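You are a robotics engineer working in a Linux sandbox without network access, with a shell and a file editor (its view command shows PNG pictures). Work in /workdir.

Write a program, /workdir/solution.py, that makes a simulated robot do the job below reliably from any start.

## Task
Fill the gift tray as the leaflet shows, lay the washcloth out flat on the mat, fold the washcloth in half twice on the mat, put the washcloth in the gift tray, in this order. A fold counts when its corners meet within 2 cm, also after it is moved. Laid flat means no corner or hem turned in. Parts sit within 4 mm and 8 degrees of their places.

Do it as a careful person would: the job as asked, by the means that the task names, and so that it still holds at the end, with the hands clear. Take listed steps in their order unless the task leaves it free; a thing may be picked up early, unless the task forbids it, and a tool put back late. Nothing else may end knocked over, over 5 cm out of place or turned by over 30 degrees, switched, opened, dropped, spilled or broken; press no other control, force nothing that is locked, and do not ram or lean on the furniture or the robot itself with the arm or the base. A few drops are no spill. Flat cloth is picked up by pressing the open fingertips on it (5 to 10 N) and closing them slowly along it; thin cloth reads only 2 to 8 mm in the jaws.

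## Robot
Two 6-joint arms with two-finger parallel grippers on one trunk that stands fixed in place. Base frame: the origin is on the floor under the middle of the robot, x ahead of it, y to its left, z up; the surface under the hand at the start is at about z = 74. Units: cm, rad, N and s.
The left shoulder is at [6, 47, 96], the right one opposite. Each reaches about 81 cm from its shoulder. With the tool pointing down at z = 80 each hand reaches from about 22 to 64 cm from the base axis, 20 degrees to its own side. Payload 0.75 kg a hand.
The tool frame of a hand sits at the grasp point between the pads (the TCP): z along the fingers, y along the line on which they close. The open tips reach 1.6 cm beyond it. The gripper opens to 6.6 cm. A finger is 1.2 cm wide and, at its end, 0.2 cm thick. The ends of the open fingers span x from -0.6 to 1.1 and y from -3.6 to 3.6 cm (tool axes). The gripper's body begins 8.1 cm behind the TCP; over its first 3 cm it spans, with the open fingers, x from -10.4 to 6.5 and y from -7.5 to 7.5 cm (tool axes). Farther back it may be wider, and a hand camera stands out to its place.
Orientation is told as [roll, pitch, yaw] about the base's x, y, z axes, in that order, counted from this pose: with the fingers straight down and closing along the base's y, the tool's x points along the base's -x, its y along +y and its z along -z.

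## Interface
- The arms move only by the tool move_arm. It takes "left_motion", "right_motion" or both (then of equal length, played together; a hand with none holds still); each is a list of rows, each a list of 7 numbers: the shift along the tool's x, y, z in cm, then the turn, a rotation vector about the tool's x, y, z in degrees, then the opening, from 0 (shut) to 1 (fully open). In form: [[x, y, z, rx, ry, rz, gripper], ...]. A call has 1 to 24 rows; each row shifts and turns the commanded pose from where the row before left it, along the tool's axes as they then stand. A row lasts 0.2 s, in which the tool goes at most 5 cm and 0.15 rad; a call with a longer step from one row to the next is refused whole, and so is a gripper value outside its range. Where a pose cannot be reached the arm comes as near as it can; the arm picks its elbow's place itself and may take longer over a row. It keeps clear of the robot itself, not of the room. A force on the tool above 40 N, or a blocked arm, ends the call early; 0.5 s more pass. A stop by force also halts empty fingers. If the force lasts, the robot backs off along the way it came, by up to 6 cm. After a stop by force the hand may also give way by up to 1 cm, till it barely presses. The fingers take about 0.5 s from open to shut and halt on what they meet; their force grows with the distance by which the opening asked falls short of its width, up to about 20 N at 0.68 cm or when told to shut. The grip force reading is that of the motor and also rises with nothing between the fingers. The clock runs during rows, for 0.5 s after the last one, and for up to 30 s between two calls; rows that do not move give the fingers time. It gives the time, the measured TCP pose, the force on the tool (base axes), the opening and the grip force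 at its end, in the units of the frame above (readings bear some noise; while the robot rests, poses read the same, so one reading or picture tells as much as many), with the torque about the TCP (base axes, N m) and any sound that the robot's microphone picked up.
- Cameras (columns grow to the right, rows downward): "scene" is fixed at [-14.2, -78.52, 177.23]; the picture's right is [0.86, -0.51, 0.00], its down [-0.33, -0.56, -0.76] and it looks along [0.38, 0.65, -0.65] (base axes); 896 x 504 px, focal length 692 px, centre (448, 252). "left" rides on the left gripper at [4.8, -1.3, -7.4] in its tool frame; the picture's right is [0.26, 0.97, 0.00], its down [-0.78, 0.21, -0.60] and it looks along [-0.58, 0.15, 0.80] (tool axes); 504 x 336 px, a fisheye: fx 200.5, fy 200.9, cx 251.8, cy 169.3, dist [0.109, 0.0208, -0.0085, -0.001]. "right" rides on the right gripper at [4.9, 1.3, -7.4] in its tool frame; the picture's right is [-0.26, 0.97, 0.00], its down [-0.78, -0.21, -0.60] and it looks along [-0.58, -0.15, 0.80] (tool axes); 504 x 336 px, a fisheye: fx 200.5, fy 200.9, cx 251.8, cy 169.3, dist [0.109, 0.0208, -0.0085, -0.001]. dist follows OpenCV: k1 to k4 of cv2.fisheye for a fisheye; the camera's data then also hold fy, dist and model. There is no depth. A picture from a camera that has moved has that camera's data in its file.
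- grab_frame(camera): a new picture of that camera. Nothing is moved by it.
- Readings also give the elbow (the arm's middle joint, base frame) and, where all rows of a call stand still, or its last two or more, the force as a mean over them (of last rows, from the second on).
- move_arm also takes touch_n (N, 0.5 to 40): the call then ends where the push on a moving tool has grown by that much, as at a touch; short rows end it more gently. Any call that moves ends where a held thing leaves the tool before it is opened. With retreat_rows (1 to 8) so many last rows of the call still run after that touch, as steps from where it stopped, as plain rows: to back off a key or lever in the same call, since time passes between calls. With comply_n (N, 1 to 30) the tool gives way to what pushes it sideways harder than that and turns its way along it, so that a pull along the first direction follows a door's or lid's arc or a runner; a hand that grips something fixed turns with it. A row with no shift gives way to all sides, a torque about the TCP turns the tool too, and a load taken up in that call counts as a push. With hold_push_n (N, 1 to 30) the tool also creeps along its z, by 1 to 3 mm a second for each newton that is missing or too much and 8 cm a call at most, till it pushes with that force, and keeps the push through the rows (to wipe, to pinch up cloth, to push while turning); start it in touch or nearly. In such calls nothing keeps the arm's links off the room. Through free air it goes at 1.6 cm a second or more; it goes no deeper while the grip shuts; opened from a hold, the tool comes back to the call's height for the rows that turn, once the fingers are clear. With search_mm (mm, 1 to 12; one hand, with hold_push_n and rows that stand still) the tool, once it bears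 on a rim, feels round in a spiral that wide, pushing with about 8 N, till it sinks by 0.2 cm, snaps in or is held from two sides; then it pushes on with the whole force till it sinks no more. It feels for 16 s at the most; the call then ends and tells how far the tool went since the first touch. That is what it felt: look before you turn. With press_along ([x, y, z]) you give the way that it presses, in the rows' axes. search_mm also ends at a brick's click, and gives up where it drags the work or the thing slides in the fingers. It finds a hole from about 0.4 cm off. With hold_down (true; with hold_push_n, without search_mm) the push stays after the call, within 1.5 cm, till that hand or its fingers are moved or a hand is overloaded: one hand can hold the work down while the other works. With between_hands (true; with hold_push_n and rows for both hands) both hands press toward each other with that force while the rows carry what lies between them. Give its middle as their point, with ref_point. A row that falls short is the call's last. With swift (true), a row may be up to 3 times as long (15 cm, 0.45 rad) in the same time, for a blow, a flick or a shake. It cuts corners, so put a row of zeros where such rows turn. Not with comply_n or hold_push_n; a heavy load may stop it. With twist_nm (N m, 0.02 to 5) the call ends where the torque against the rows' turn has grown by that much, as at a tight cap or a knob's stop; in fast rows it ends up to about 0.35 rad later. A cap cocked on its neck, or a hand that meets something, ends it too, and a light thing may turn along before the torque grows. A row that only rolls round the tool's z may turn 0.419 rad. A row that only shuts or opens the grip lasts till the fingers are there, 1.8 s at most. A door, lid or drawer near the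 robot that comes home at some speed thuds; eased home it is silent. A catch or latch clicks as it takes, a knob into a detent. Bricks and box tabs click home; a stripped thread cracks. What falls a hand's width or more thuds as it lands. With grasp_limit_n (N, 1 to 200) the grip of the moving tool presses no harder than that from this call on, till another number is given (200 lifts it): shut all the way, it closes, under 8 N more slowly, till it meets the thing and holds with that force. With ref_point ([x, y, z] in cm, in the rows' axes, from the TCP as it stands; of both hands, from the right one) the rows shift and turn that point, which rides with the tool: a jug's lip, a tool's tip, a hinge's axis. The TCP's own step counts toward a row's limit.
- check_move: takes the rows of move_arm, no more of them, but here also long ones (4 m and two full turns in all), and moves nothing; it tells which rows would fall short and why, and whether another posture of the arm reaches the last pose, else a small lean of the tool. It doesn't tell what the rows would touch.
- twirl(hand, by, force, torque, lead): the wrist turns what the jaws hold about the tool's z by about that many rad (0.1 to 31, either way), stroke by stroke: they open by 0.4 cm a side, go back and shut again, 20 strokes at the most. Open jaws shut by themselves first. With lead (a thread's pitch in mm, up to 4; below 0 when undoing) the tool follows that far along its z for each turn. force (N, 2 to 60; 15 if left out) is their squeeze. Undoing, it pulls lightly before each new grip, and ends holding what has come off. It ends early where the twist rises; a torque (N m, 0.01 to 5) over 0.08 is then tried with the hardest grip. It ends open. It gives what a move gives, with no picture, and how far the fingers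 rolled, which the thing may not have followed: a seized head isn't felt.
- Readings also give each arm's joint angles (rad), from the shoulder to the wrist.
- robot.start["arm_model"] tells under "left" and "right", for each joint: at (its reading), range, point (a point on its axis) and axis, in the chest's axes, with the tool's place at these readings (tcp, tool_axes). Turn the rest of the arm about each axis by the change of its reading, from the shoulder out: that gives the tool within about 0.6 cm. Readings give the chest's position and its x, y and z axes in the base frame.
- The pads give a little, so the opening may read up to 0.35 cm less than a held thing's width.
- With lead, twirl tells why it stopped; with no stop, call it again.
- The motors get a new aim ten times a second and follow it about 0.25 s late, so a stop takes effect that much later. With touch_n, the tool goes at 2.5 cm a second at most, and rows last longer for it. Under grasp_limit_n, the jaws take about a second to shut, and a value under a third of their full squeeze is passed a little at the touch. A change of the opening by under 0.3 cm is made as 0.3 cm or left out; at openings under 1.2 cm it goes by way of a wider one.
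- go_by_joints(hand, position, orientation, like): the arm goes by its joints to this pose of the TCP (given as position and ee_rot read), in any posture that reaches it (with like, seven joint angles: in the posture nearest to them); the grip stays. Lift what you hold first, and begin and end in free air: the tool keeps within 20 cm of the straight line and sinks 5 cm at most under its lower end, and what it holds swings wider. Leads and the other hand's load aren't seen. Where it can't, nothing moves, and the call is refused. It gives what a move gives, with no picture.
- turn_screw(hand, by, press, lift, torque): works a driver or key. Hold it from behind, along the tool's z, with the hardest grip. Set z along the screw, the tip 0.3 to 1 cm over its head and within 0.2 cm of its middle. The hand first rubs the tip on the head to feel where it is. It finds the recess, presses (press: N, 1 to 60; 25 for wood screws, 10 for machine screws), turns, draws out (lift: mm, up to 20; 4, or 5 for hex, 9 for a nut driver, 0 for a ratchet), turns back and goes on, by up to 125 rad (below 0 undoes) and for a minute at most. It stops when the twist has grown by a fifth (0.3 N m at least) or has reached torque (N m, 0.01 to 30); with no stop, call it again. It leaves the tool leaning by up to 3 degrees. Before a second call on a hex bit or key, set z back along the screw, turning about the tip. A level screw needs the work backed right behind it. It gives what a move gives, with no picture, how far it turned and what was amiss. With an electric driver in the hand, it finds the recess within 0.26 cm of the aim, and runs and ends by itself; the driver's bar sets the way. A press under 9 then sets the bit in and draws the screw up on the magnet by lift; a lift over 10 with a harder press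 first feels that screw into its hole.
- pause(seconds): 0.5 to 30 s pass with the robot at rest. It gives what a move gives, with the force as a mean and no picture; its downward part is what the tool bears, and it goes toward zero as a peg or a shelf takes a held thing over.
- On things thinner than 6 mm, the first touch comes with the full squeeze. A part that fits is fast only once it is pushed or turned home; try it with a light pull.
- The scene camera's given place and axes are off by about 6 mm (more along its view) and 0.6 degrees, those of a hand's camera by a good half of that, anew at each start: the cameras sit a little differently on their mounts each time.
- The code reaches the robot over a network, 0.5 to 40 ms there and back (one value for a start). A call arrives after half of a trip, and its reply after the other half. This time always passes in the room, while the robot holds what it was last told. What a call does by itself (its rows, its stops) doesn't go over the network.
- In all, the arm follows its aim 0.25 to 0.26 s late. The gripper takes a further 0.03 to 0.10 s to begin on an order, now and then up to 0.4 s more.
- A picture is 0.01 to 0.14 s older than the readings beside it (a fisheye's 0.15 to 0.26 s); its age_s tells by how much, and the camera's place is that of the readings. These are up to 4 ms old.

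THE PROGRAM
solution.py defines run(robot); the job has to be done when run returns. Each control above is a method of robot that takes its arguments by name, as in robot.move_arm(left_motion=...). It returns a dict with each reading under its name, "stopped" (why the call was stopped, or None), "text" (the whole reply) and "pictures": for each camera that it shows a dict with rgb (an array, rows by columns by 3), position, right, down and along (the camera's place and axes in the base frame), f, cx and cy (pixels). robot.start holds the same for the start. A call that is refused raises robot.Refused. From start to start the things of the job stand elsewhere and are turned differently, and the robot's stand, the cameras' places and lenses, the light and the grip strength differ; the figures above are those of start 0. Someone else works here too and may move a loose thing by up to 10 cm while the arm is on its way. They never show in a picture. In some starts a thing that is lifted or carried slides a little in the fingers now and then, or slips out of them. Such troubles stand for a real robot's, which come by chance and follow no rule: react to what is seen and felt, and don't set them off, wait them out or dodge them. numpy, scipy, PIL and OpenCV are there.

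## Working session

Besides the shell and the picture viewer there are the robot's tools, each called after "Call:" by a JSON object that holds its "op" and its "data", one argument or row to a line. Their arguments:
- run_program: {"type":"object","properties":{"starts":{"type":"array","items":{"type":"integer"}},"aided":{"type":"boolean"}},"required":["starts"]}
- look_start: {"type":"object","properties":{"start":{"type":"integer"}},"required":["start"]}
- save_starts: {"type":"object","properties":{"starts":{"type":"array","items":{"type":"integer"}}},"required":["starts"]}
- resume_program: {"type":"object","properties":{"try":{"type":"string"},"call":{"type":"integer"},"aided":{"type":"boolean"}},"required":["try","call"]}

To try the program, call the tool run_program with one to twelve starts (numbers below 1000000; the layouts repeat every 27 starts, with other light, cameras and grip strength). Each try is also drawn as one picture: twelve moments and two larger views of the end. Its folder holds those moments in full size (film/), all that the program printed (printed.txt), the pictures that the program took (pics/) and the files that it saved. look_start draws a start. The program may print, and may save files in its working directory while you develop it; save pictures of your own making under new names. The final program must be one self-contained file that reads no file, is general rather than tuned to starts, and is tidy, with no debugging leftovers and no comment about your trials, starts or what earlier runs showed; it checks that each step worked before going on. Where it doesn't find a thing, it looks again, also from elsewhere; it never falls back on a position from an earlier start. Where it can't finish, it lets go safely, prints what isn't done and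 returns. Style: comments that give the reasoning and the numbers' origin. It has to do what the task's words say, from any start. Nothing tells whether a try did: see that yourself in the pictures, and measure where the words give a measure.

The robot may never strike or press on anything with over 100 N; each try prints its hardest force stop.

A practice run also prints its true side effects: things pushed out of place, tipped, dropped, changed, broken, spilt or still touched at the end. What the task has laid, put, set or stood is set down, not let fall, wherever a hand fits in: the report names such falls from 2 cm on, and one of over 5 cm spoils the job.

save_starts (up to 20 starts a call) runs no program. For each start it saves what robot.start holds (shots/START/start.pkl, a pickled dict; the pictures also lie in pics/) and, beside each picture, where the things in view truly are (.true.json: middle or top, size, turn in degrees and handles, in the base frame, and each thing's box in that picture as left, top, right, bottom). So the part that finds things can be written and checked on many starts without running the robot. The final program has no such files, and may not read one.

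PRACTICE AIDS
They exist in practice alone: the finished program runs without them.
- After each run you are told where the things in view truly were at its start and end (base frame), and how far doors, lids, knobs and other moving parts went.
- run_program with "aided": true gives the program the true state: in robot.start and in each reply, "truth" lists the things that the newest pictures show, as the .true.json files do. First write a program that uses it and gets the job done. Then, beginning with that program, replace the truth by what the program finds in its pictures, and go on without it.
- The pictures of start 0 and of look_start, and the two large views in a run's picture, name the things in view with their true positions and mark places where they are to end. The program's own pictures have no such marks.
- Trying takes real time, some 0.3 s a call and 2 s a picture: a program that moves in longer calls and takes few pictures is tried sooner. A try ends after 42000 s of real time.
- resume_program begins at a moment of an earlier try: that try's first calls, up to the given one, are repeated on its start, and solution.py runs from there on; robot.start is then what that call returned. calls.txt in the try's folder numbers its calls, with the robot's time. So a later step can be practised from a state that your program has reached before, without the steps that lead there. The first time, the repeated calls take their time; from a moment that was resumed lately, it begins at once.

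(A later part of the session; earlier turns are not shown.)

```bash
cd /workdir; cat src/j_job.py; cat src/i_fold.py
```

```text
# ---------------------------------------------------------------------------
# Putting the folded cloth into the tray, and the job as a whole
# ---------------------------------------------------------------------------

# The packet is gripped at one open edge, so far inside the open corner along and across that
# edge. Laid down again, its middle trails so far behind the fingertips, and since it hung
# from off its middle, it has turned by so many degrees.
PACKET_GRIP, PACKET_MIDDLE, PACKET_TURN = np.array([-4.0, -2.2]), np.array([2.7, 4.7]), 16
# The fingertips' way along that edge's direction, their height and their tilt. They rise over
# the packet, so that it is not dragged, and come down trailing it, so that nothing turns under.
PACKET_LIFT = ((-1, 3.2, 25), (-3.8, 6.3, 20), (-10, 11, 10), (-10.5, 16, 5))
PACKET_LAY = ((-12.7, 16.5, 5), (-10.9, 11.5, 10), (-3.8, 6.3, 20), (-1, 3.2, 25), (0, 1.5, 25))
PACKET_CLOSING = ((5.6, 12), (3.7, 17), (2.0, 26))
PACKET_HANG = 17.5   # from the grip to the farthest corner


class Worker(Folder):

    def packet_path(self, point, out, yaw, steps):
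        return [self.scooping(self.right, point + along * out + height * UP, -out, tilt, yaw) for along, height, tilt in steps]

    def roll_on(self, path):
        """The right wrist's widest roll on a path; None if it is out of reach or passes the roll's end."""
        rolls = [self.right.solve(M)[5] for M in path] if self.right.can(*path) else None
        return np.abs(rolls).max() if rolls and np.ptp(rolls) < 2 else None

    def tray_lays(self, corner, yaw):
        """For a grip with some yaw, the ways to lay the packet into the tray, as cost, path and
        the directions that the open edges then face. The open corner is best seen if it points
        away from the insert and to where the hand can go."""
        tray, found = self.things[TRAY].pose, []
        centre, askew = apply(tray, CLOTH_PLACE), PACKET_TURN * np.linalg.det(corner.axes)
        for turn in (0, 180, -90):
            change = yaw_of(tray) + turn - askew - bearing(corner.second)
            way, out = spin(change) @ corner.first, spin(change) @ corner.second
            path = self.packet_path(centre + PACKET_MIDDLE @ (way, out), out, yaw + change, PACKET_LAY)
            roll = self.roll_on(path + [self.right.leaning(shifted(path[-1], 2 * out + UP), TIPS)])
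            if roll is not None and all(self.clear_of_things(M, 4.5 if M is path[-1] else 1.5) for M in path):
                eye = centre + 17 * (way + out)
                awkward = max(0.0, 22 - eye[0], norm((eye - self.right.shoulder)[:2]) - 52) / 5 + 2 * (way @ tray[:3, 1] > 0.5)
                found.append((roll / 4 + awkward, path, way, out))
        return found

    def take_packet(self, corner):
        """Scoops up all four layers; returns the hand's yaw. The jaws close by steps while the hand
        tilts, so that the outer finger stays on the mat and the inner one does not ruck the top layer."""
        arm, out, plans = self.right, corner.second, []
        for yaw in bearing(out) + np.array([90, -90]):
            path = self.packet_path(corner.at(*PACKET_GRIP, 0), out, yaw, ((0, -1, 12), (0, -1, 26)) + PACKET_LIFT)
            above = arm.viewing(corner.at(-1, -1, 0), 21, yaw, 0, 5)
            roll = None if above is None else self.roll_on([above] + path)
            if roll is not None:
                plans += [(cost + roll / 4 + 5 * (roll > 2.85), yaw, above) for cost, *_ in self.tray_lays(corner, yaw)]
        if not plans:
            raise Lost("the washcloth cannot be carried to the tray")
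        _, yaw, above = min(plans, key=lambda plan: plan[0])
        self.travel(arm, above, PACKET_CLOSING[0][0])
        corner.follow(self.look(arm))
        point = corner.at(*PACKET_GRIP, 0)
        self.stage("cbefore", arm)
        self.go({arm: self.packet_path(point, out, yaw, ((0, 7, 12), (0, 3.6, 12)))}, 15)
        self.go({arm: self.packet_path(point, out, yaw, ((0, 2.6, 12),))}, 5)
        for opening, tilt in PACKET_CLOSING:
            M = self.bearing_down(arm, self.scooping(arm, point, -out, tilt, yaw), opening)
            # As the cloth buckles between the jaws, the robot may take it for lost and stop.
            any(self.move_both({arm: [M]}, 4, {arm: opening}, free=False) for _ in range(2))
        self.grip(arm, 0)
        self.stage("cshut", arm)
        if arm.width < 3.2 * CLOTH_LAYER:
            raise Lost("the pinch did not take all four layers")
        self.go({arm: self.packet_path(point, out, yaw, PACKET_LIFT)}, 12)
        self.stage("chang", arm)
        return yaw

    def tray_stayed(self, view):
        """Whether bare ground begins within 1.2 cm of each wall that shows past the hanging cloth."""
        ground, clear = view.mask("table") | view.mask("mat"), view.clear & ~view.mask("cloth")
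        corners = apply(self.things[TRAY].pose, rectangle(0, 0, *TRAY.size[:2], TRAY_RIM))
        for start, end in zip(corners, np.roll(corners, -1, axis=0)):
            outer, inner = (np.linspace(start, end, 20)[2:-2] + side * np.cross(unit(end - start), UP) for side in (1.2, -1.2))
            shown = (np.minimum(view.at(clear, outer), view.at(clear, inner)) > 0.99) & self.in_sight(view.eye, outer)
            right = view.at(ground, outer) - view.at(ground, inner) > 0.5
            say("wall", shown.sum(), right[shown].sum())
            if shown.sum() > 5 and right[shown].mean() < 0.3:
                return False
        return True

    def over_tray(self, corner, yaw):
        """Brings the hanging packet over the gifts to where it is to come down; returns that lay."""
        arm, lays = self.right, self.tray_lays(corner, yaw)
        if not lays:
            raise Lost("the tray is out of reach")
        _, path, way, out = min(lays, key=lambda lay: lay[0])
        height = self.top(self.things[TRAY]) + PACKET_HANG
        self.go({arm: [arm.leaning(raised(M, height - tips_of(M)[2]), TIPS) for M in (arm.tool, path[0])]}, 15)
        return path, way, out

    def put_in_tray(self):
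        """Returns the directions that the packet's open edges face in the tray."""
        arm, (corner,), tray = self.right, self.open_corners, self.things[TRAY]
        yaw = self.take_packet(corner)
        path, way, out = self.over_tray(corner, yaw)
        if not self.tray_stayed(self.look(arm)):
            self.find(tray)
            path, way, out = self.over_tray(corner, yaw)
        self.go({arm: path}, 10)
        self.stage("claid", arm)
        self.cloth_at = apply(tray.pose, CLOTH_PLACE)
        self.release([arm], 1.5 * out, 4.5)
        self.stage("cdone", arm)
        self.find(tray)   # the cloth may have drawn it along
        self.cloth_at = apply(tray.pose, CLOTH_PLACE)
        return way, out

    def do_cloth(self):
        """Cloth does not fold the same way twice. So it is unfolded and done again till its corners
        are likely to meet in the tray, and the more often it has been done, the less is asked."""
        self.cloth_at, self.cloth_points = self.cloth_points.mean(0), np.zeros((0, 3))
        for least in (0.8, 0.8, 0.8, 0.7, 0.7, 0.6, 0.5, 0.3, 0, 0):
            try:
                if self.open_corners:
                    self.unfold()
                self.fold_once(self.spread())
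                self.check_strip(0.3 * least)
                self.check_packet(ON_MAT, *self.fold_again(), 0.6 * least)
                return self.check_packet(IN_TRAY, *self.put_in_tray(), least)
            except Lost as reason:
                say("LOST", reason)
                self.put_down()
        raise Trouble("the washcloth could not be folded and put into the tray")


# ---------------------------------------------------------------------------
# Folding the cloth
# ---------------------------------------------------------------------------

# A scoop has one fingertip on the mat, so far outside a hem, and the other one on the cloth.
SCOOP_GAP = 1.17
# For the near hem and for the strip's end: the opening before the scoop, its distance from
# the corner, and how far beyond the fingertips the edge comes to lie when it is let go.
HEM_OPENING, HEM_INSET, HEM_UNROLL = 3.4, 2.5, 1.8
END_OPENING, END_INSET, END_UNROLL = 4.6, 7.2, 3.4


class Folder(Spreader):
    """Both hands make the first fold, which leaves a strip across the mat, open toward
    the robot. One hand makes the second: it lays the strip's near end on its far one."""

    def __init__(self, robot):
        super().__init__(robot)
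        self.cloth_at, self.held, self.misses = None, [], 0
        self.chance = np.random.default_rng(0)
        self.layers, self.open_corners = None, []

    def spread(self):
        """Returns the corners of the cloth, once it lies flat on the mat."""
        best, stalled = 0.0, 0
        for _ in range(30):
            outline = self.find_cloth()
            corners = outline.box()[0]
            if self.lies_flat(outline) and self.on_mat(corners) and self.ready_to_fold(corners):
                return corners
            best, stalled = (outline.area, 0) if outline.area > best + 30 else (best, stalled + 1)
            try:
                # A fold that four lays have not opened runs through the pinched tips.
                self.lay_again(outline, outline.tips(), stalled > 3 and best < 0.88 * CLOTH_SIDE ** 2)
                self.misses = 0
                if stalled > 3:
                    best, stalled = 0.0, 0
            except MISHAPS as reason:
                say("LOST", reason)
                self.put_down()
        raise Trouble("the washcloth could not be laid out flat")

    def folding_arm(self):
        """The hand that makes the second fold, from its own side."""
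        return self.nearest(self.mat[:3, 3])

    # ---- scooping up a hem

    @staticmethod
    def scooping(arm, point, inward, tilt, yaw=None):
        """A pose whose jaws close along a direction, with the fingers tilted that way."""
        if yaw is None:
            yaw = arm.azimuth(point) + wrap(bearing(inward) + 90 - arm.azimuth(point), 180)
        return arm.leaning(arm.hand(point, yaw, tilt, bearing(inward), TIPS), TIPS)

    @staticmethod
    def bearing_down(arm, M, opening):
        """A pose lowered till the lower fingertip presses on the mat with about 10 N. Against
        a table the arm gives 1 cm to 22 N at 45 cm from its shoulder, and to 10 N at 58 cm."""
        lowest = apply(M, [[x, side * opening / 2, TIP] for x in (-0.1, 0.9) for side in (1, -1)])[:, 2].min()
        depth = np.clip(0.45 * (norm((M[:3, 3] - arm.shoulder)[:2]) / 45) ** 3, 0.35, 0.9)
        return raised(M, MAT_TOP - depth - lowest)

    def scoop(self, targets, inward, opening, layers):
        """Presses one fingertip on the cloth and the other on the mat outside its hem, and shuts them."""
        for height, speed in ((3.0, 15), (2.0, 5)):
            self.go({arm: [raised(M, height)] for arm, M in targets.items()}, speed)
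        self.go({arm: [self.bearing_down(arm, M, opening)] for arm, M in targets.items()}, 4, free=False)
        self.stage("pressed")
        self.grip(list(targets), 0)
        self.go({arm: [arm.leaning(shifted(M, inward + 4.5 * UP), TIPS)] for arm, M in targets.items()}, 8)
        self.stage("lifted")
        if min(arm.width for arm in targets) < (layers - 0.5) * CLOTH_LAYER:
            raise Lost("a hand missed the washcloth's hem")

    # ---- the first fold

    def hem_corners(self, points):
        """Corners at the ends of a hem that faces the robot, for the left and the right hand."""
        aside = unit(level(points[0] - points[1]))
        return {arm: Corner(None, self.ground(point), np.cross(UP, aside), arm.side * aside) for arm, point in zip(self.arms, points)}

    def near_corners(self, corners):
        return self.hem_corners([corners[np.argmax(corners @ (-1, arm.side, 0))] for arm in self.arms])

    def hem_scoops(self, corners):
        return {arm: self.scooping(arm, corner.at(SCOOP_GAP - HEM_OPENING / 2, -HEM_INSET, 0), -corner.first, 5)
                for arm, corner in corners.items()}

    def ready_to_fold(self, corners):
        scoops = self.hem_scoops(self.near_corners(corners))
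        return not self.hands_meet(scoops) and all(arm.can(shifted(M, -0.4 * AHEAD - UP)) for arm, M in scoops.items())

    def over_hem(self, corners, span, back, height):
        """Poses for bringing the held hem down on the one that lies, counted from where the hands
        let go. The cloth gives back a fifth of the skew, and a skewed fold also slides sideways."""
        arm = self.folding_arm()
        tops = self.hem_corners([corner.at(1.25 * SKEW[int(side is not arm)], 0, 0) - 0.7 * corners[arm].second
                                 for side, corner in corners.items()])
        middle = sum(corner.at(-HEM_UNROLL, 0, 0) for corner in tops.values()) / 2
        return {side: [self.scooping(side, middle + corner.axes @ (-back, span / 2, height), -corner.first, 0)]
                for side, corner in tops.items()}

    def fold_once(self, corners):
        """Takes the near hem, lets the cloth hang, lays half of it down again away from the robot,
        and brings the held hem back onto the other one, which now lies nearest."""
        corners = self.near_corners(corners)
        self.go({arm: [self.scooping(arm, corner.at(-1, -HEM_INSET, 12), -corner.first, 0)] for arm, corner in corners.items()},
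                openings={arm: HEM_OPENING for arm in self.arms})
        for arm, corner in corners.items():
            corner.follow(self.look(arm))
        self.hem_stage("hem", corners)
        span = norm(corners[self.left].point - corners[self.right].point) - 2 * HEM_INSET - 0.2
        self.scoop(self.hem_scoops(corners), AHEAD, HEM_OPENING, 1)
        # The strip is to lie near the folding hand, but clear of the plate, and so far
        # inside the mat that the hanging hem does not catch on the mat's edge.
        x, y = self.mat[:2, 3]
        hem = np.array([max(28.4, x - 16.2), np.clip(6.5 * self.folding_arm().side, y - 2, y + 2), MAT_TOP])
        # The lower hem lands 3.7 cm nearer than it would if it were drawn taut.
        length = CLOTH_SIDE + SCOOP_GAP - HEM_OPENING
        holds = {arm: (arm.side * span / 2 * heading(90), -90 * arm.side) for arm in self.arms}
        paths = self.lay_paths(holds, hem + (length + 3.7) * AHEAD, AHEAD, length, 5)
        self.cloth_at, self.held = hem + CLOTH_SIDE / 4 * AHEAD, []
        self.go({arm: path[:1] for arm, path in paths.items()}, 14)
        self.go({arm: [path[1], self.carrying(arm, hem + holds[arm][0] + (length - 7.8, 0, 11), holds[arm][1])]
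                 for arm, path in paths.items()}, 14)
        corners = self.hem_corners([hem + side * CLOTH_SIDE / 2 * heading(90) for side in (1, -1)])
        self.go(self.over_hem(corners, span, 5.5, 9), 9)
        for arm, corner in corners.items():
            corner.follow(self.look(arm))
            # The hem's upper edge lies 0.3 cm above the mat, and is seen at a slant.
            corner.point = corner.point + 0.3 * level(arm.view.eye - corner.point) / (arm.view.eye - corner.point)[2]
        self.hem_stage("hlook", corners)
        corners = self.hem_corners([corner.point for corner in corners.values()])
        self.go(self.over_hem(corners, span, 1.4, 5.4), 9)
        self.go(self.over_hem(corners, span, 0, 1.6), 5)
        self.release(self.arms, corners[self.left].first, 3.5)
        self.hem_stage("hreleased")

    def hem_stage(self, *a, **k):
        pass

    # ---- seeing how the corners lie

    def in_sight(self, eye, points):
        """For each of some points, whether none of the known things hides it."""
        frames = [(inv(thing.pose), part.solid) for thing in self.known() for part in thing.shape.parts]
        return np.all([entry(apply(M, eye), apply(M, points) - apply(M, eye), solid) > 1 for M, solid in frames], axis=0)

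    def eyeing(self, arm, eye, corner):
        """A pose with the camera at a place and a corner in free view, or None. Corners
        float by up to 3.5 cm, and the hand stays above that."""
        around = np.array([corner.at(*offset) for offset in itertools.product((-3.5, 1), (-3.5, 1), (0, 3))])
        lens, found = arm.mount()[:3, 3], []
        leans = itertools.product((15, 30, 45), (bearing(corner.point - eye), arm.azimuth(eye)))
        for (tilt, lean), yaw in itertools.product([(0, 0), *leans], range(0, 360, 20)):
            M = arm.hand(eye, yaw, tilt, lean, lens)
            if apply(M, HAND_CORNERS)[:, 2].min() > corner.point[2] + 4.5:
                view = arm.view.moved_to(M)
                if view.at(view.clear, around).min() > 0.99:
                    # The lens is sharpest in the middle, and turning the wrist takes time.
                    turn = norm(rotvec(M[:3, :3].T @ arm.tool[:3, :3]))
                    found.append((norm(view.project(corner.point) - view.centre) / 100 + tilt / 60 + turn / 2, len(found), M))
        return next((M for _, _, M in sorted(found) if arm.can(M) and self.clear_of_things(raised(M, -1), FULL_OPEN)), None)

    def glance(self, arms, corner, offset):
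        """A picture of a corner from an offset, by the first hand that can take it, or None.
        The eye comes nearer, and then looks more steeply, where the reach or the tray is in its way."""
        edges = [corner.at(*point, 0.3) for point in ((0, 0), (-2.5, 0), (0, -2.5))]
        for slant, arm, scale in itertools.product(((1, 1), (1, 0.5), (0.5, 1), (0.5, 0.5)), arms, (1, 0.7)):
            eye = corner.at(*scale * np.r_[slant, 1] * offset)
            M = self.eyeing(arm, eye, corner) if not any(offset[:2]) or self.in_sight(eye, edges).all() else None
            if M is not None:
                self.travel(arm, M, FULL_OPEN)
                return self.look(arm)
        return None

    def inspect(self, corner, offsets):
        """Looks at a corner from above and then from low down, for the guesses to be fitted to."""
        arms = sorted(self.arms, key=lambda arm: -arm.side * corner.point[1])
        view = self.glance(arms, corner, (0, 0, 18))
        if view is None:
            raise Lost("the washcloth's corners are out of sight")
        sights = [corner.follow(view)]
        views = [self.glance(arms, corner, (*offset, 14)) for offset in offsets]
        self.layers.sights[corner.stage] = sights + list(filter(None, map(corner.sight, filter(None, views))))

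    def measure(self, stages, way, out, length):
        """Finds the folded cloth, checks its size and notes its open corners, which are
        to face `out`, and along `way` or, at the strip's near end, against it."""
        outline = self.find_cloth()
        corners = outline.box()[0]
        sides = corners - np.roll(corners, 1, axis=0)
        R = spin(np.average([wrap(bearing(side) - bearing(way), 90) for side in sides], weights=norm(sides)))
        way, out = R @ way, R @ out
        self.open_corners = []
        for stage in stages:
            first = -way if stage == NEAR_END else way
            self.open_corners.append(Corner(stage, self.ground(corners[np.argmax(corners @ (first + out))]), first, out))
        size = np.ptp(outline.points @ np.c_[way, out], axis=0)
        say("size", size, round(outline.area), bearing(way).round())
        # The corners' spread of up to 2 cm adds to a side, and the bulge of a fold takes 1 cm off.
        if np.abs(size - (length + 0.7, CLOTH_SIDE / 2 + 0.7)).max() > 2.3 or outline.area < 0.8 * size.prod():
            raise Lost("the washcloth is not folded in half")
        return outline

    def judge(self, least):
        self.layers.sift()
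        say("odds", self.layers.odds())
        if self.layers.odds() < least:
            raise Lost("the washcloth's corners do not meet")

    def check_strip(self, least):
        self.layers = Layers(self.chance)
        self.measure((FAR_END, NEAR_END), -self.folding_arm().side * heading(90), -AHEAD, CLOTH_SIDE)
        for corner in self.open_corners:
            self.inspect(corner, ((0, -16), (0, 14)))
        self.judge(least)

    def check_packet(self, stage, way, out, least):
        """Seen from inside, the top corner stands out most; from outside, the bottom one."""
        outline = self.measure((stage,), way, out, CLOTH_SIDE / 2)
        if not (self.in_tray(outline.points) if stage == IN_TRAY else self.on_mat(outline.points)):
            raise Lost("the washcloth does not lie in its place")
        self.inspect(*self.open_corners, [(offset, offset) for offset in (-11, -20, 8, 17)])
        self.judge(least)

    # ---- the second fold

    def fold_again(self):
        """Scoops up both layers at the strip's near end, with the outer finger on the mat, and
        lays them on the far end. All is measured from the middle between a corner's layers."""
        arm, (far, near) = self.folding_arm(), self.open_corners
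        other, way, out = self.other(arm), far.first, far.second
        self.rise(arm)
        self.go({arm: [self.scooping(arm, near.at(-2, -2, 12), way, 0)], other: [other.viewing(far.point, 30, -other.side * 60, 12, 5)]},
                openings={arm: END_OPENING, other: FULL_OPEN})
        start = self.layers.middle(near, self.look(arm))
        self.stage("before", start=start, d=way, h=-out)
        # At a tilt of 11 degrees the inner fingertip stands 0.9 cm high, as the two layers do.
        grip = start + (END_OPENING / 2 - SCOOP_GAP) * way - END_INSET * out
        self.scoop({arm: self.scooping(arm, grip, way, 11)}, way, END_OPENING, 2)
        # The pinch has drawn the strip along by about 2 cm.
        far.point = far.at(-2, 0, 0)
        goal = self.layers.middle(far, self.look(other))
        self.stage("goal", goal=goal)
        self.make_way(other, pose(goal))
        end = goal - END_UNROLL * way - (END_INSET - 0.1) * out
        # The arc stays inside the circle that the taut half would sweep, so nothing is dragged.
        arc = [self.scooping(arm, end - back * way + height * UP, -way, 0)
               for back, height in ((16.8, 7.5), (11.3, 10), (4.8, 9), (1.4, 5.7), (0, 2.6))]
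        self.go({arm: arc[:-1]}, 9)
        self.go({arm: arc[-1:]}, 5)
        self.stage("down")
        self.cloth_at, self.open_corners = far.at(-7.5, -7.5, 0), [far]
        self.release([arm], way, 3.5)
        self.stage("released")
        return way, out

    def unfold(self):
        """Lays the folded cloth out anew, by its top layer at the open corners."""
        corners, self.open_corners, self.held = self.open_corners, [], []
        outline = self.find_cloth()
        tips = [tip for tip in outline.tips() if any(norm(tip.point - corner.point) < 5 for corner in corners)]
        if tips and outline.area < 0.65 * CLOTH_SIDE ** 2:
            self.lay_again(outline, tips, layers=4 // len(corners))

    def stage(self, *a, **k):
        pass
```

```bash
cd /workdir; cat src/h_spread.py; cat src/a_core.py
```

```text
# ---------------------------------------------------------------------------
# Laying the cloth out flat
# ---------------------------------------------------------------------------

CLOTH_LAYER = 0.25   # one layer, as the jaws read it
HOVER = 11.0         # from this height the camera sees 4 cm round the fingertips' aim
PRESS = 0.8          # the arm gives by 1 cm to 8 N, so an aim this deep presses with 6 N
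PINCH = 4.0          # the opening before a pinch; it takes up about half as much cloth


def tips_of(M):
    return apply(M, TIPS)


def level(v):
    return np.asarray(v) * (1, 1, 0)


class Pinch:
    """A way to pinch a tip: the hand's yaw and pose, how far inside the tip it aims,
    and how many layers lie there."""

    def __init__(self, tip, yaw, inset, layers, tool, cost):
        self.tip, self.yaw, self.inset, self.layers, self.tool, self.cost = tip, yaw, inset, layers, tool, cost


class Spreader(Packer):
    """Cloth that hangs from two points has true corners lowest, and they come to lie
    free when it is laid down trailing. Hung from two neighbouring corners it is a flat
    sheet. So it is laid again and again, from the two tips that look most like these."""

    def cloth_centre(self):
        """Where the flat cloth is to lie: wholly on the mat, which leaves 4.1 cm each way, and
        else between the arms and so far ahead that the plate lets the hands at its near hem."""
        x, y = self.mat[:2, 3]
        return np.array([np.clip(43.2, x - 2.8, x + 3.3), np.clip(0, y - 2.6, y + 2.6), MAT_TOP])

    def clear_of_things(self, M, opening):
        """Inside the tray, whose place is known to 1 mm, the fingers may come nearer to things."""
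        margin = 0.25 if self.in_tray(tips_of(M)) else 0.8
        return not self.clashes(M, hand_solids(opening, margin), self.obstacles())

    def in_tray(self, points):
        """Whether points lie in the tray's free part, or at most over its walls."""
        return (np.abs(apply(inv(self.things[TRAY].pose), points) - CLOTH_PLACE)[..., :2] < TRAY.size[0] / 2).all()

    def hands_meet(self, tools):
        """Whether the hands come within 2 cm, along the line between them, if one or both go to new poses."""
        left, right = (tools.get(arm, arm.tool) for arm in self.arms)
        across = unit(level((left - right)[:3, 3]))
        return (apply(left, HAND_CORNERS) @ across).min() - (apply(right, HAND_CORNERS) @ across).max() < 2

    def go(self, paths, speed=25.0, **options):
        if not self.move_both(paths, speed, **options):
            raise Lost("a hand was stopped on its way")

    # ---- looking

    def see_cloth(self):
        """Pictures of the cloth's last place, from more sides till all its outline is seen."""
        centre, views = np.r_[self.cloth_at[:2], MAT_TOP], []
        arms = [arm for arm in self.arms if arm.side * centre[1] > -22]
        for arm in self.arms:
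            self.rise(arm)
            if arm not in arms:
                self.make_way(arm, pose(centre))
        for turn, ahead in ((90, 0), (0, -10), (0, 9)):
            poses = {arm: arm.viewing(centre + (ahead, 8 * arm.side * (len(arms) - 1), 0), 38, -arm.side * turn, 15, 7)
                     for arm in arms}
            poses = {arm: M for arm, M in poses.items() if M is not None}
            if poses:
                self.go({arm: [M] for arm, M in poses.items()}, openings={arm: FULL_OPEN for arm in poses})
                views += [self.look(arm) for arm in poses]
                outline = Outline(views, ((14, centre[1] - 32), (72, centre[1] + 32)))
                if len(views) > 1 and outline.real.all():
                    break
        return outline if views else None

    def find_cloth(self):
        """The cloth's outline. If it isn't where it was left, the whole table is searched."""
        for turn in (0, 60, None):
            outline = self.see_cloth()
            # Even heaped or folded twice it covers some 200 square cm.
            if outline and outline.area > 100 and outline.real.mean() > 0.8:
                self.cloth_at = outline.middle
                return outline
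            if turn is not None:
                self.cloth_at = Outline(self.survey(turn), self.area()).middle
        raise Trouble("the washcloth was not found")

    def on_mat(self, points):
        """Whether points lie on the mat, as nearly as the pictures can tell that."""
        return np.abs(apply(inv(self.mat), points)[:, :2]).max() < MAT_HALF + 0.4

    def lies_flat(self, outline):
        """A corner that is turned in strays from the square, and a hem shortens two sides."""
        corners, stray = outline.box()
        sides = norm(corners - np.roll(corners, 1, axis=0))
        say("flat?", sides, round(stray, 2), round(outline.area), corners[:, :2].ravel())
        return outline.real.mean() > 0.9 and stray < 0.9 and np.abs(sides - CLOTH_SIDE).max() < 1.2

    # ---- pinching

    def pinch_pose(self, arm, point, yaw, opening=PINCH):
        """The most upright pose with the fingertips on a point, or None. Both have to
        touch, so the hand may lean only about the line along which they close."""
        for tilt in sorted(range(-42, 43, 6), key=abs):
            M = Grip(point + UP * 0.6 * abs(np.sin(np.radians(tilt))), yaw + 90, 0, opening, tilt).tool
            if arm.can(M, raised(M, -PRESS), self.above(arm, M)) and self.clear_of_things(raised(M, 0.4), opening):
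                # The wrist needs some roll left for the moves that follow.
                return M if abs(arm.solve(M)[5]) < 2.75 else None
        return None

    @staticmethod
    def above(arm, M):
        return arm.leaning(backed(M, HOVER))

    def ground(self, point, layers=0):
        """The place under a point on the mat, the table or the tray's floor, or on cloth that lies there."""
        floor = TABLE + TRAY_FLOOR if self.in_tray(point) else self.floor(point)
        return np.r_[point[:2], floor + layers * CLOTH_LAYER]

    def pinches(self, arm, tip, layers=1):
        """The ways in which a hand can pinch a tip, best first. Closing along the tip's
        direction, one finger stays outside and the other draws the tip up between them.
        Closing across it, both have to stand on the cloth. After a miss they aim farther in.
        Of several layers they take the top one alone, if both stand well inside its edges."""
        found = []
        for turn in range(-180, 180, 30):
            across = abs(np.sin(np.radians(turn)))
            yaw, inset = bearing(tip.outward) + 90 + turn, 0.5 + 1.6 * across ** 2 + min(self.misses, 2)
            inset = inset if layers == 1 else 4.5 + across
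            M = self.pinch_pose(arm, self.ground(tip.point - inset * tip.outward, layers), yaw)
            if M is not None:
                yaw = arm.azimuth(tip.point) + wrap(yaw - arm.azimuth(tip.point))
                found.append(Pinch(tip, yaw, inset, layers, M, 0.5 * across ** 2 + lean_of(M) / 120))
        return sorted(found, key=lambda pinch: pinch.cost)

    def press_and_close(self, targets, depth=PRESS):
        """Presses open fingertips on the cloth and shuts them; returns where they came down."""
        self.go({arm: [backed(M, 1.6)] for arm, M in targets.items()}, 15)
        self.go({arm: [backed(M, 0.9)] for arm, M in targets.items()}, 5)
        self.go({arm: [raised(M, -depth)] for arm, M in targets.items()}, 4, free=False)
        places = {arm: tips_of(arm.tool) for arm in targets}
        forces = [arm.force.copy() for arm in targets]
        self.grip(list(targets), 0)
        say("pinch", *[f"{arm.name} off {places[arm] - tips_of(M)} F {f} w {arm.width} lean {lean_of(M):.0f}" for (arm, M), f in zip(targets.items(), forces)])
        return places

    def take_tip(self, arm, pinch):
        """From above a tip: sees where it now is, and pinches it."""
        before = pinch.tip
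        outline = Outline([self.look(arm)], (before.point[:2] - 11, before.point[:2] + 11))
        # The other hand's pinch draws the cloth along by up to 4 cm. A mere hem is the last choice.
        found = [(norm(tip.point - before.point) + extra, tip) for extra, tips in ((0, outline.tips()), (3.5, outline.hems(0.6)))
                 for tip in tips if tip.outward @ before.outward > 0.5]
        distance, tip = min(found, key=lambda pair: pair[0], default=(np.inf, None))
        if distance > 5.5:
            raise Lost("the cloth's tip is no longer where it was")
        say("tip moved", (tip.point - before.point)[:2], np.round(tip.angles))
        M = self.pinch_pose(arm, self.ground(tip.point - pinch.inset * tip.outward, pinch.layers), pinch.yaw)
        if M is None:
            options = [option for option in self.pinches(arm, tip, pinch.layers) if not self.hands_meet({arm: option.tool})]
            if not options:
                raise Lost("the cloth's tip is out of reach")
            M, pinch.yaw = options[0].tool, options[0].yaw
            self.go({arm: [self.above(arm, M)]})
        self.press_and_close({arm: M})
        if arm.width < CLOTH_LAYER / 2:
            self.misses += 1
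            raise Lost(f"the {arm.name} hand missed the cloth")
        return tips_of(M)

    # ---- carrying

    @staticmethod
    def carrying(arm, point, yaw):
        """The most upright pose with the fingertips at a point, or as near as the plate allows."""
        M = arm.reaching(point, yaw, 0, TIPS)
        while arm.meets_plate(shifted(M, -0.5 * AHEAD)):
            M = shifted(M, 0.5 * AHEAD)
        return M

    def lay_paths(self, holds, end, way, length, drag):
        """Paths that lay down cloth which hangs so long, with the hands ending round a point.
        `holds` gives each hand's offset and yaw. The hands advance by `drag` more than they sink,
        most of it while the lowest hem lands, so that it is swept back and not turned under."""
        steps = ((-length - drag, length + 2.5), (2.5 - length - drag / 3, length - 2.5), (-3, 3.2), (0, 1.0))
        return {arm: [self.carrying(arm, end + offset + along * way + height * UP, yaw) for along, height in steps]
                for arm, (offset, yaw) in holds.items()}

    def feasible(self, paths):
        return all(arm.can(*path) and all(self.clear_of_things(M, 3.0) for M in path[-2:]) for arm, path in paths.items())

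    def release(self, arms, way=np.zeros(3), opening=3.0):
        """Opens the jaws and draws them off the way that the pinched part should fall."""
        self.grip(arms, opening)
        paths = {arm: [arm.leaning(shifted(arm.tool, way + height * UP), TIPS) for height in (2.5, 11)] for arm in arms}
        for arm, path in paths.items():
            if not arm.can(*path):
                path[:] = [backed(arm.tool, distance) for distance in (2.5, 11)]
        self.move_both(paths, 12)

    def put_down(self):
        """After a mishap, lowers whatever cloth the hands hold to the mat before they let go."""
        arms, centre, paths = [arm for arm in self.arms if arm.opening == 0], self.cloth_centre()[:2], {}
        for arm in arms:
            point = tips_of(arm.tool)
            path = [self.carrying(arm, (*np.clip(point[:2], centre - (8, 14), centre + (8, 14)), z), -arm.side * 45)
                    for z in (point[2], MAT_TOP + 3)]
            if self.busy(arm) and point[2] > MAT_TOP + 5 and arm.can(*path):
                paths[arm] = path
        if paths:
            self.move_both(paths, 12)
        if arms:
            self.cloth_at = np.mean([tips_of(arm.tool) for arm in arms], axis=0)
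            self.release(arms)

    # ---- laying it out with one hand

    def lane(self, arm):
        """Paths for trailing the cloth from one corner, 40 cm long, across free ground
        where both hands can reach it and as near to its place on the mat as that allows."""
        points, choices = self.obstacles()[::5, :2], []
        goal = self.cloth_centre()
        for x, y, turn in itertools.product((38, 41), np.arange(-12, 13, 3), (15, 30, 45)):
            way = heading(-arm.side * (90 + turn))
            end = np.array([x, y, MAT_TOP]) + 19 * way
            # The cloth is narrow at the hand, and 12 cm to either side farther back.
            room = min(cdist([(end - back * way)[:2]], points).min() - width for back, width in ((0, 4), (15, 11), (27, 12), (39, 5)))
            choices.append((abs(y - goal[1] / 2) + turn / 10 + 3 * max(0.0, -room) + max(0.0, 31 - end[0]), len(choices), end, way))
        for _, _, end, way in sorted(choices):
            paths = self.lay_paths({arm: (0, -arm.side * 45)}, end, way, 37.5, 2)
            if self.feasible(paths):
                return paths, end, way
        raise Trouble("there is no room to lay the washcloth down")

    def lay_from_one(self, arm, pinch):
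        paths, end, way = self.lane(arm)
        self.make_way(self.other(arm), pose((0, -arm.side * 30, 0)))
        self.go({arm: [self.above(arm, pinch.tool)]}, openings={arm: PINCH})
        point = self.take_tip(arm, pinch)
        # Straight up at first, so that the cloth is not dragged over its neighbours.
        heights = (3, 24, 41) if self.in_tray(point) else (3, 24)
        self.go({arm: [self.carrying(arm, point + UP * height, pinch.yaw) for height in heights]}, 15)
        self.cloth_at, self.held = end - 19 * way, [end]
        self.go(paths, 16)
        self.release([arm], way)

    # ---- laying it out with both hands

    def pair_score(self, outline, first, second):
        """How much two tips look like neighbouring corners that have not just been tried."""
        distance = norm(first.point - second.point)
        crooked = min(sum(outline.bulge(a.index, b.index)) for a, b in ((first, second), (second, first)))
        hem = np.exp(-((distance - 29) / 3) ** 2 - (crooked / 3.5) ** 2)
        tried = sum(any(norm(tip.point - point) < 6 for point in self.held) for tip in (first, second))
        return (first.squareness + second.squareness + hem - 0.08 * max(0.0, 25 - distance, distance - 31)
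                - (0, 0.15, 1.5)[tried])

    def best_pair(self, outline, tips, options):
        """Pinches for both hands, or None. The tips are to end side by side, and a hand that
        turns against that swing would leave a twist in the cloth."""
        best, chosen = 0.0, None
        pairs = [(self.pair_score(outline, left, right), left, right) for left, right in itertools.permutations(tips, 2)
                 if 19 < norm(left.point - right.point) < 38 and (left.point - right.point)[1] > -6]
        for score, left, right in sorted(pairs, key=lambda pair: -pair[0]):
            swing = wrap(90 - bearing(left.point - right.point))
            if score <= best:
                break
            for pinches in itertools.product(options(self.left, left), options(self.right, right)):
                twists = sum(abs(pinch.yaw + swing + 90 * arm.side) > 90 for arm, pinch in zip(self.arms, pinches))
                value = score - sum(pinch.cost for pinch in pinches) / 2 - 0.25 * twists - abs(swing) / 400
< truncated lines 276-468 >
... 2.47            # the arm silently stays short of bends over about 2.53 rad
# Friction and gravity leave each joint this far from its aim (rad) after a move
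# up (1) or down (-1) its range. They are first values; each arm refines them.
JOINT_LAG = {1: (-0.006, 0.002, 0.0, -0.005, -0.004, -0.008), -1: (0.006, 0.022, 0.02, 0.005, 0.006, 0.008)}
# The robot keeps these corners of the hand (fingers, rail, camera, back; tool
# axes) off its base plate. They and the limits come from check_move's answers.
HAND_CORNERS = np.array([[x, side * y, z] for side in (1, -1) for x, y, z in (
    (1.5, 3.6, 1.6), (2.2, 4.9, -1.0), (-1.6, 4.9, -1.0), (3.3, 7.4, -4.2), (-3.4, 7.4, -4.2), (6.6, 1.5, -6.4),
    (-9.8, 2.0, -9.5))])
PLATE_FRONT, PLATE_TOP = 18.7, 84.5


class Arm:
    """Kinematics and state of one arm.

    The readings come from the motors and are off by constant joint offsets.
    `nominal` maps joints to the pose that the robot reports and is commanded
    in; `true` maps them to where the hand really is, once calibrated.
    """

    def __init__(self, name, start):
        model = start["arm_model"][name]
        chest = np.array(start["chest position"])
        self.name = name
        self.side = 1 if name == "left" else -1
        self.rest = np.array(model["at"])[JOINTS]
        self.range = np.array(model["range"])[JOINTS]
        self.points = np.array(model["point"])[JOINTS] + chest
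        self.axes = unit(np.array(model["axis"])[JOINTS])
        self.home = pose(model["tcp"] + chest, orthonormal(np.array(model["tool_axes"]).T))
        self.shoulder = self.points[1]
        self.errors = np.zeros(18)   # joint offsets, camera mount, arm base
        self.lag = {way: np.array(lag) for way, lag in JOINT_LAG.items()}
        self.opening, self.view = 1.0, None
        self.read(start)
        self.lose_aim()
        self.mounts = [to_six(inv(self.nominal(self.q)) @ camera_pose(start["pictures"][name]))]

    def read(self, reply):
        roll, pitch, yaw = reply[self.name + "_ee_rot"]
        R = rot([0, 0, yaw]) @ rot([0, pitch, 0]) @ rot([roll, 0, 0]) @ DOWN_AXES
        # The pose is told to 0.1 mm, the joints only to 1 mrad: refine them.
        joints = np.array(reply[self.name + "_joint angles"])[JOINTS]
        self.q = self.invert(pose(reply[self.name + "_position"], R), joints)
        self.force = np.array(reply[self.name + "_contact_force"])
        self.width = reply[self.name + "_gripper_width"]
        self.squeeze = reply[self.name + "_gripper_force"]

    def chain(self, q):
        """Tool pose and its Jacobian by the product of the joints' turns."""
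        M, axes, points = np.eye(4), [], []
        for axis, point, angle in zip(self.axes, self.points, q - self.rest):
            axes.append(M[:3, :3] @ axis)
            points.append(apply(M, point))
            R = rot(axis * angle)
            M = M @ pose(point - R @ point, R)
        M = M @ self.home
        return M, np.vstack([np.cross(axes, M[:3, 3] - np.array(points)).T, np.array(axes).T])

    def nominal(self, q):
        return self.chain(q)[0]

    def invert(self, target, q):
        """Damped Newton steps from q to the joints of a nominal pose."""
        scale = np.r_[1, 1, 1, [HAND_LENGTH] * 3]
        for _ in range(40):
            M, J = self.chain(q)
            miss = scale * np.r_[target[:3, 3] - M[:3, 3], rotvec(target[:3, :3] @ M[:3, :3].T)]
            if np.abs(miss).max() < 1e-3:
                break
            J = J * scale[:, None]
            step = np.linalg.solve(J.T @ J + 0.05 * np.eye(6), J.T @ miss)
            q = q + step / max(1.0, np.abs(step).max() / 0.4)
        return q

    def base(self, errors):
        return pose(self.shoulder) @ from_six(errors[12:]) @ pose(-self.shoulder)

    def true(self, q, errors=None):
        errors = self.errors if errors is None else errors
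        return self.base(errors) @ self.nominal(q + errors[:6])

    def mount(self, errors=None):
        """True pose of the camera in the tool frame."""
        errors = self.errors if errors is None else errors
        return from_six(errors[6:12]) @ self.told_mount()

    def told_mount(self):
        return from_six(np.mean(self.mounts, axis=0))

    @property
    def tool(self):
        return self.true(self.q)

    pose = tool

    def solve(self, target, reach=WRIST_REACH):
        """Joints (elbow up, wrist unflipped) for a true pose, or None."""
        target = inv(self.base(self.errors)) @ target
        wrist = target[:3, 3] - HAND_LENGTH * target[:3, 2] - self.shoulder
        if norm(wrist) > reach:
            return None
        azimuth = np.radians(bearing(wrist))
        q = np.array([azimuth * self.axes[0, 2], 0.3, 1.4, 0.0, 1.2, 0.0])
        sideways = self.nominal(q)[:3, :2].T @ target[:3, 0]
        q[5] = np.arctan2(sideways[1], sideways[0]) * np.sign(self.axes[5] @ self.home[:3, 2])
        q = self.invert(target, q)
        if norm(to_six(inv(self.nominal(q)) @ target)) > 0.02:
            return None
        q = q - self.errors[:6]
        q[5] = wrap(q[5], 2 * np.pi)
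        inside = (q > self.range[:, 0] + 0.05) & (q < self.range[:, 1] - 0.05)
        # A nearly straight wrist would make the forearm spin: keep it bent.
        return q if inside.all() and q[4] > 0.15 and abs(q[3]) < 1.4 else None

    def meets_plate(self, M):
        x, y, z = apply(M, HAND_CORNERS).T
        # The arms' own feet stand on the plate and are taller.
        wall = np.where(np.abs(np.abs(y) - abs(self.shoulder[1])) < 12, PLATE_TOP + 6, PLATE_TOP)
        return ((x < PLATE_FRONT) & (z < wall)).any()

    def can(self, *poses):
        """Whether the arm reaches all these poses with some room to spare."""
        for M in poses:
            q = None if self.meets_plate(M) else self.solve(M, WRIST_REACH - 0.5)
            if q is None or q[2] > ELBOW_LIMIT:
                return False
        return True

    def azimuth(self, point):
        return bearing(np.asarray(point)[:2] - self.shoulder[:2])

    def hand(self, point, yaw, tilt=0.0, lean=None, held=(0, 0, 0)):
        """Tool pose with its point `held` at a place: fingers down and the camera
        looking along yaw, then tilted so that the fingers point toward the
        direction lean (away from the shoulder, if none is given)."""
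        lean = self.azimuth(point) if lean is None else lean
        R = rot(np.radians(tilt) * heading(lean - 90)) @ spin(yaw) @ DOWN_AXES
        return pose(np.array(point) - R @ held, R)

    def leaning(self, M, held=(0, 0, 0)):
        """A pose, tilted about a point of the tool as far as the arm needs to reach it."""
        point = apply(M, held)
        for tilt in np.radians(np.arange(0, 70, 2)):
            R = rot(tilt * heading(self.azimuth(point) - 90)) @ M[:3, :3]
            if norm(point - R @ held - HAND_LENGTH * R[:, 2] - self.shoulder) < WRIST_REACH - 1.5:
                break
        return pose(point - R @ held, R)

    def reaching(self, point, yaw, tilt=0.0, held=(0, 0, 0)):
        return self.leaning(self.hand(point, yaw, tilt, None, held), held)

    def viewing(self, point, distance, yaw, tilt=0.0, ahead=8.0):
        """A pose from which the camera sees a point so many degrees ahead of the
        fingers' direction. The fingers leave -8 to 18 degrees free."""
        for more in range(int(tilt), 75, 3):
            M = self.hand(point, yaw, more)
            sight = rot([0, -np.radians(ahead), 0])[:, 2]
            M[:3, 3] = point - M[:3, :3] @ (distance * sight + self.mount()[:3, 3])
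            if self.can(M):
                return M
        return None

    def lose_aim(self):
        """Rows count from the robot's aim, which is unknown at first and after a
        stop or a push. The next long free move shows it again."""
        self.aim, self.lost_aim = self.q - (self.lag[1] + self.lag[-1]) / 2, True

    def aim_for(self, q, q_from):
        """The aim that friction turns into the joints q, coming from q_from."""
        ways = [q - q_from > 0.002, q - q_from < -0.002]
        return q - np.select(ways, [self.lag[1], self.lag[-1]], self.q - self.aim)

    def learn(self, turned):
        """After a free move, joints that slid show their lag, or else the aim."""
        slid = np.abs(turned) > 0.03
        surplus = (self.q - self.aim - np.where(turned > 0, self.lag[1], self.lag[-1])) * slid
        if self.lost_aim or np.abs(surplus).max() > 0.04:
            self.aim, self.lost_aim = self.aim + surplus, slid.sum() < 5
        else:
            for way in self.lag:
                self.lag[way] += 0.25 * surplus * (np.sign(turned) == way)


def eased(count):
    """Shares of a path after each of so many rows, slower at both ends."""
    middle = np.arange(count) + 0.5
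    steps = np.minimum(1.0, np.minimum(middle, count - middle) / 1.5)
    return np.cumsum(steps) / steps.sum()


class Body:
    """Both arms: motion, grip and pictures."""

    def __init__(self, robot):
        self.robot = robot
        self.left, self.right = self.arms = [Arm(name, robot.start) for name in ("left", "right")]
        self.moved = False
        self.table_colour = {}

    def call(self, control, **arguments):
        try:
            reply = getattr(self.robot, control)(**arguments)
        except self.robot.Refused as refusal:
            raise Trouble(f"{control} was refused: {refusal}") from None
        for arm in self.arms:
            arm.read(reply)
        self.moved = control != "pause"
        return reply

    def pause(self, seconds=0.5):
        self.call("pause", seconds=seconds)

    @staticmethod
    def line(arm, start, end, count):
        """Rows for a straight way of the TCP. The orientation follows the
        joints, so that the wrist turns the way that its range allows."""
        first, last = arm.nominal(start), arm.nominal(end)
        rows, before = [], first
        for share in eased(count):
            M = arm.nominal(start + share * (end - start))
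            M[:3, 3] = first[:3, 3] + share * (last[:3, 3] - first[:3, 3])
            rows.append(to_six(inv(before) @ M))
            before = M
        return np.array(rows)

    def play(self, aims, speed=20.0, openings=None, **options):
        """Runs the arms together through their lists of aims; False if stopped."""
        rows = {arm: [] for arm in aims}
        for leg in range(len(next(iter(aims.values())))):
            for count in itertools.count(1):
                lines = [self.line(arm, ([arm.aim] + way)[leg], way[leg], count) for arm, way in aims.items()]
                steps = np.vstack(lines)
                # A row lasts 0.2 s and may turn by 0.15 rad.
                if norm(steps[:, :3]).max() <= speed * 0.2 and norm(steps[:, 3:]).max() <= 0.145:
                    break
            for arm, steps in zip(aims, lines):
                rows[arm].extend(steps)
        for arm, way in aims.items():
            if openings and arm in openings:
                arm.opening = float(np.clip(openings[arm] / FULL_OPEN, 0, 1))
            rows[arm] = [[*map(float, row[:3]), *map(float, np.degrees(row[3:])), arm.opening]
                         for row in rows[arm]]
            arm.aim = way[-1]
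        for first in range(0, len(rows[arm]), 24):
            motions = {arm.name + "_motion": rows[arm][first:first + 24] for arm in aims}
            reply = self.call("move_arm", **motions, **options)
            if reply["stopped"] or "out of reach" in reply["text"]:
                for arm in aims:
                    arm.lose_aim()
                return False
        return True

    def move_both(self, paths, speed=20.0, openings=None, free=True, **options):
        """Moves hands through lists of true poses; False if stopped on the way.
        `free` says that nothing but a light load acts on the hands at the end."""
        aims, last_start = {}, {}
        for arm, path in paths.items():
            joints = [arm.solve(M, WRIST_REACH + 0.7) for M in path]
            if any(q is None for q in joints):
                raise Lost(f"the {arm.name} hand cannot reach {path[-1][:3, 3].round()}")
            aims[arm] = [arm.aim_for(q, before) for q, before in zip(joints, [arm.q] + joints)]
            last_start[arm] = ([arm.q] + joints)[-2]
        arrived = self.play(aims, speed, openings, **options)
        if arrived and free:
            for arm in paths:
                arm.learn(arm.q - last_start[arm])
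        return arrived

    def move(self, arm, *path, speed=20.0, opening=None, **options):
        return self.move_both({arm: path}, speed, None if opening is None else {arm: opening}, **options)

    def creep(self, arm, target, point=(0, 0, 0), within=0.12, tries=3):
        """Corrects a pose in free air till a point of the tool is where the target
        has it. Every move scatters by about 1 mm, so less is a matter of luck."""
        def miss():
            return norm((apply(arm.tool, point) - apply(target, point)) * (1, 1, 0.5))

        for _ in range(tries):
            if miss() < within:
                break
            self.move(arm, target, speed=5.0)
        return miss()

    def push(self, arm, force, rows, opening=None, **options):
        """Presses straight down with a force for so many rows; then, if an
        opening is given, the jaws go to it while the push lasts."""
        motion = [[0.0] * 6 + [arm.opening]] * rows
        if opening is not None:
            arm.opening = opening / FULL_OPEN
            motion += [[0.0] * 6 + [arm.opening]] * 2
        reply = self.call("move_arm", **{arm.name + "_motion": motion}, hold_push_n=force,
                          press_along=(-arm.tool[2, :3]).tolist(), **options)
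        arm.lose_aim()
        return reply

    def grip(self, arms, opening, limit=200):
        """Sets the jaws of one or two hands; the second row lets them settle."""
        arms = arms if isinstance(arms, (list, tuple)) else [arms]
        for arm in arms:
            arm.opening = float(np.clip(opening / FULL_OPEN, 0, 1))
        motions = {arm.name + "_motion": [[0.0] * 6 + [arm.opening]] * 2 for arm in arms}
        self.call("move_arm", **motions, grasp_limit_n=limit)

    def look(self, arm):
        """A picture from a hand, with the calibrated pose of its camera."""
        if self.moved:
            self.pause()   # pictures are 0.26 s old, and the arm trails by as much
        picture = self.robot.grab_frame(camera=arm.name)["pictures"][arm.name]
        told = camera_pose(picture)
        if len(arm.mounts) < 6:
            arm.mounts.append(to_six(inv(arm.nominal(arm.q)) @ told))
        arm.q = arm.invert(told @ inv(arm.told_mount()), arm.q)
        view = View(picture, arm.tool @ arm.mount(), arm)
        if arm.name not in self.table_colour:
            self.table_colour[arm.name] = view.find_table_colour()
        view.balance(self.table_colour[arm.name])
        arm.view = view
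        return view
```

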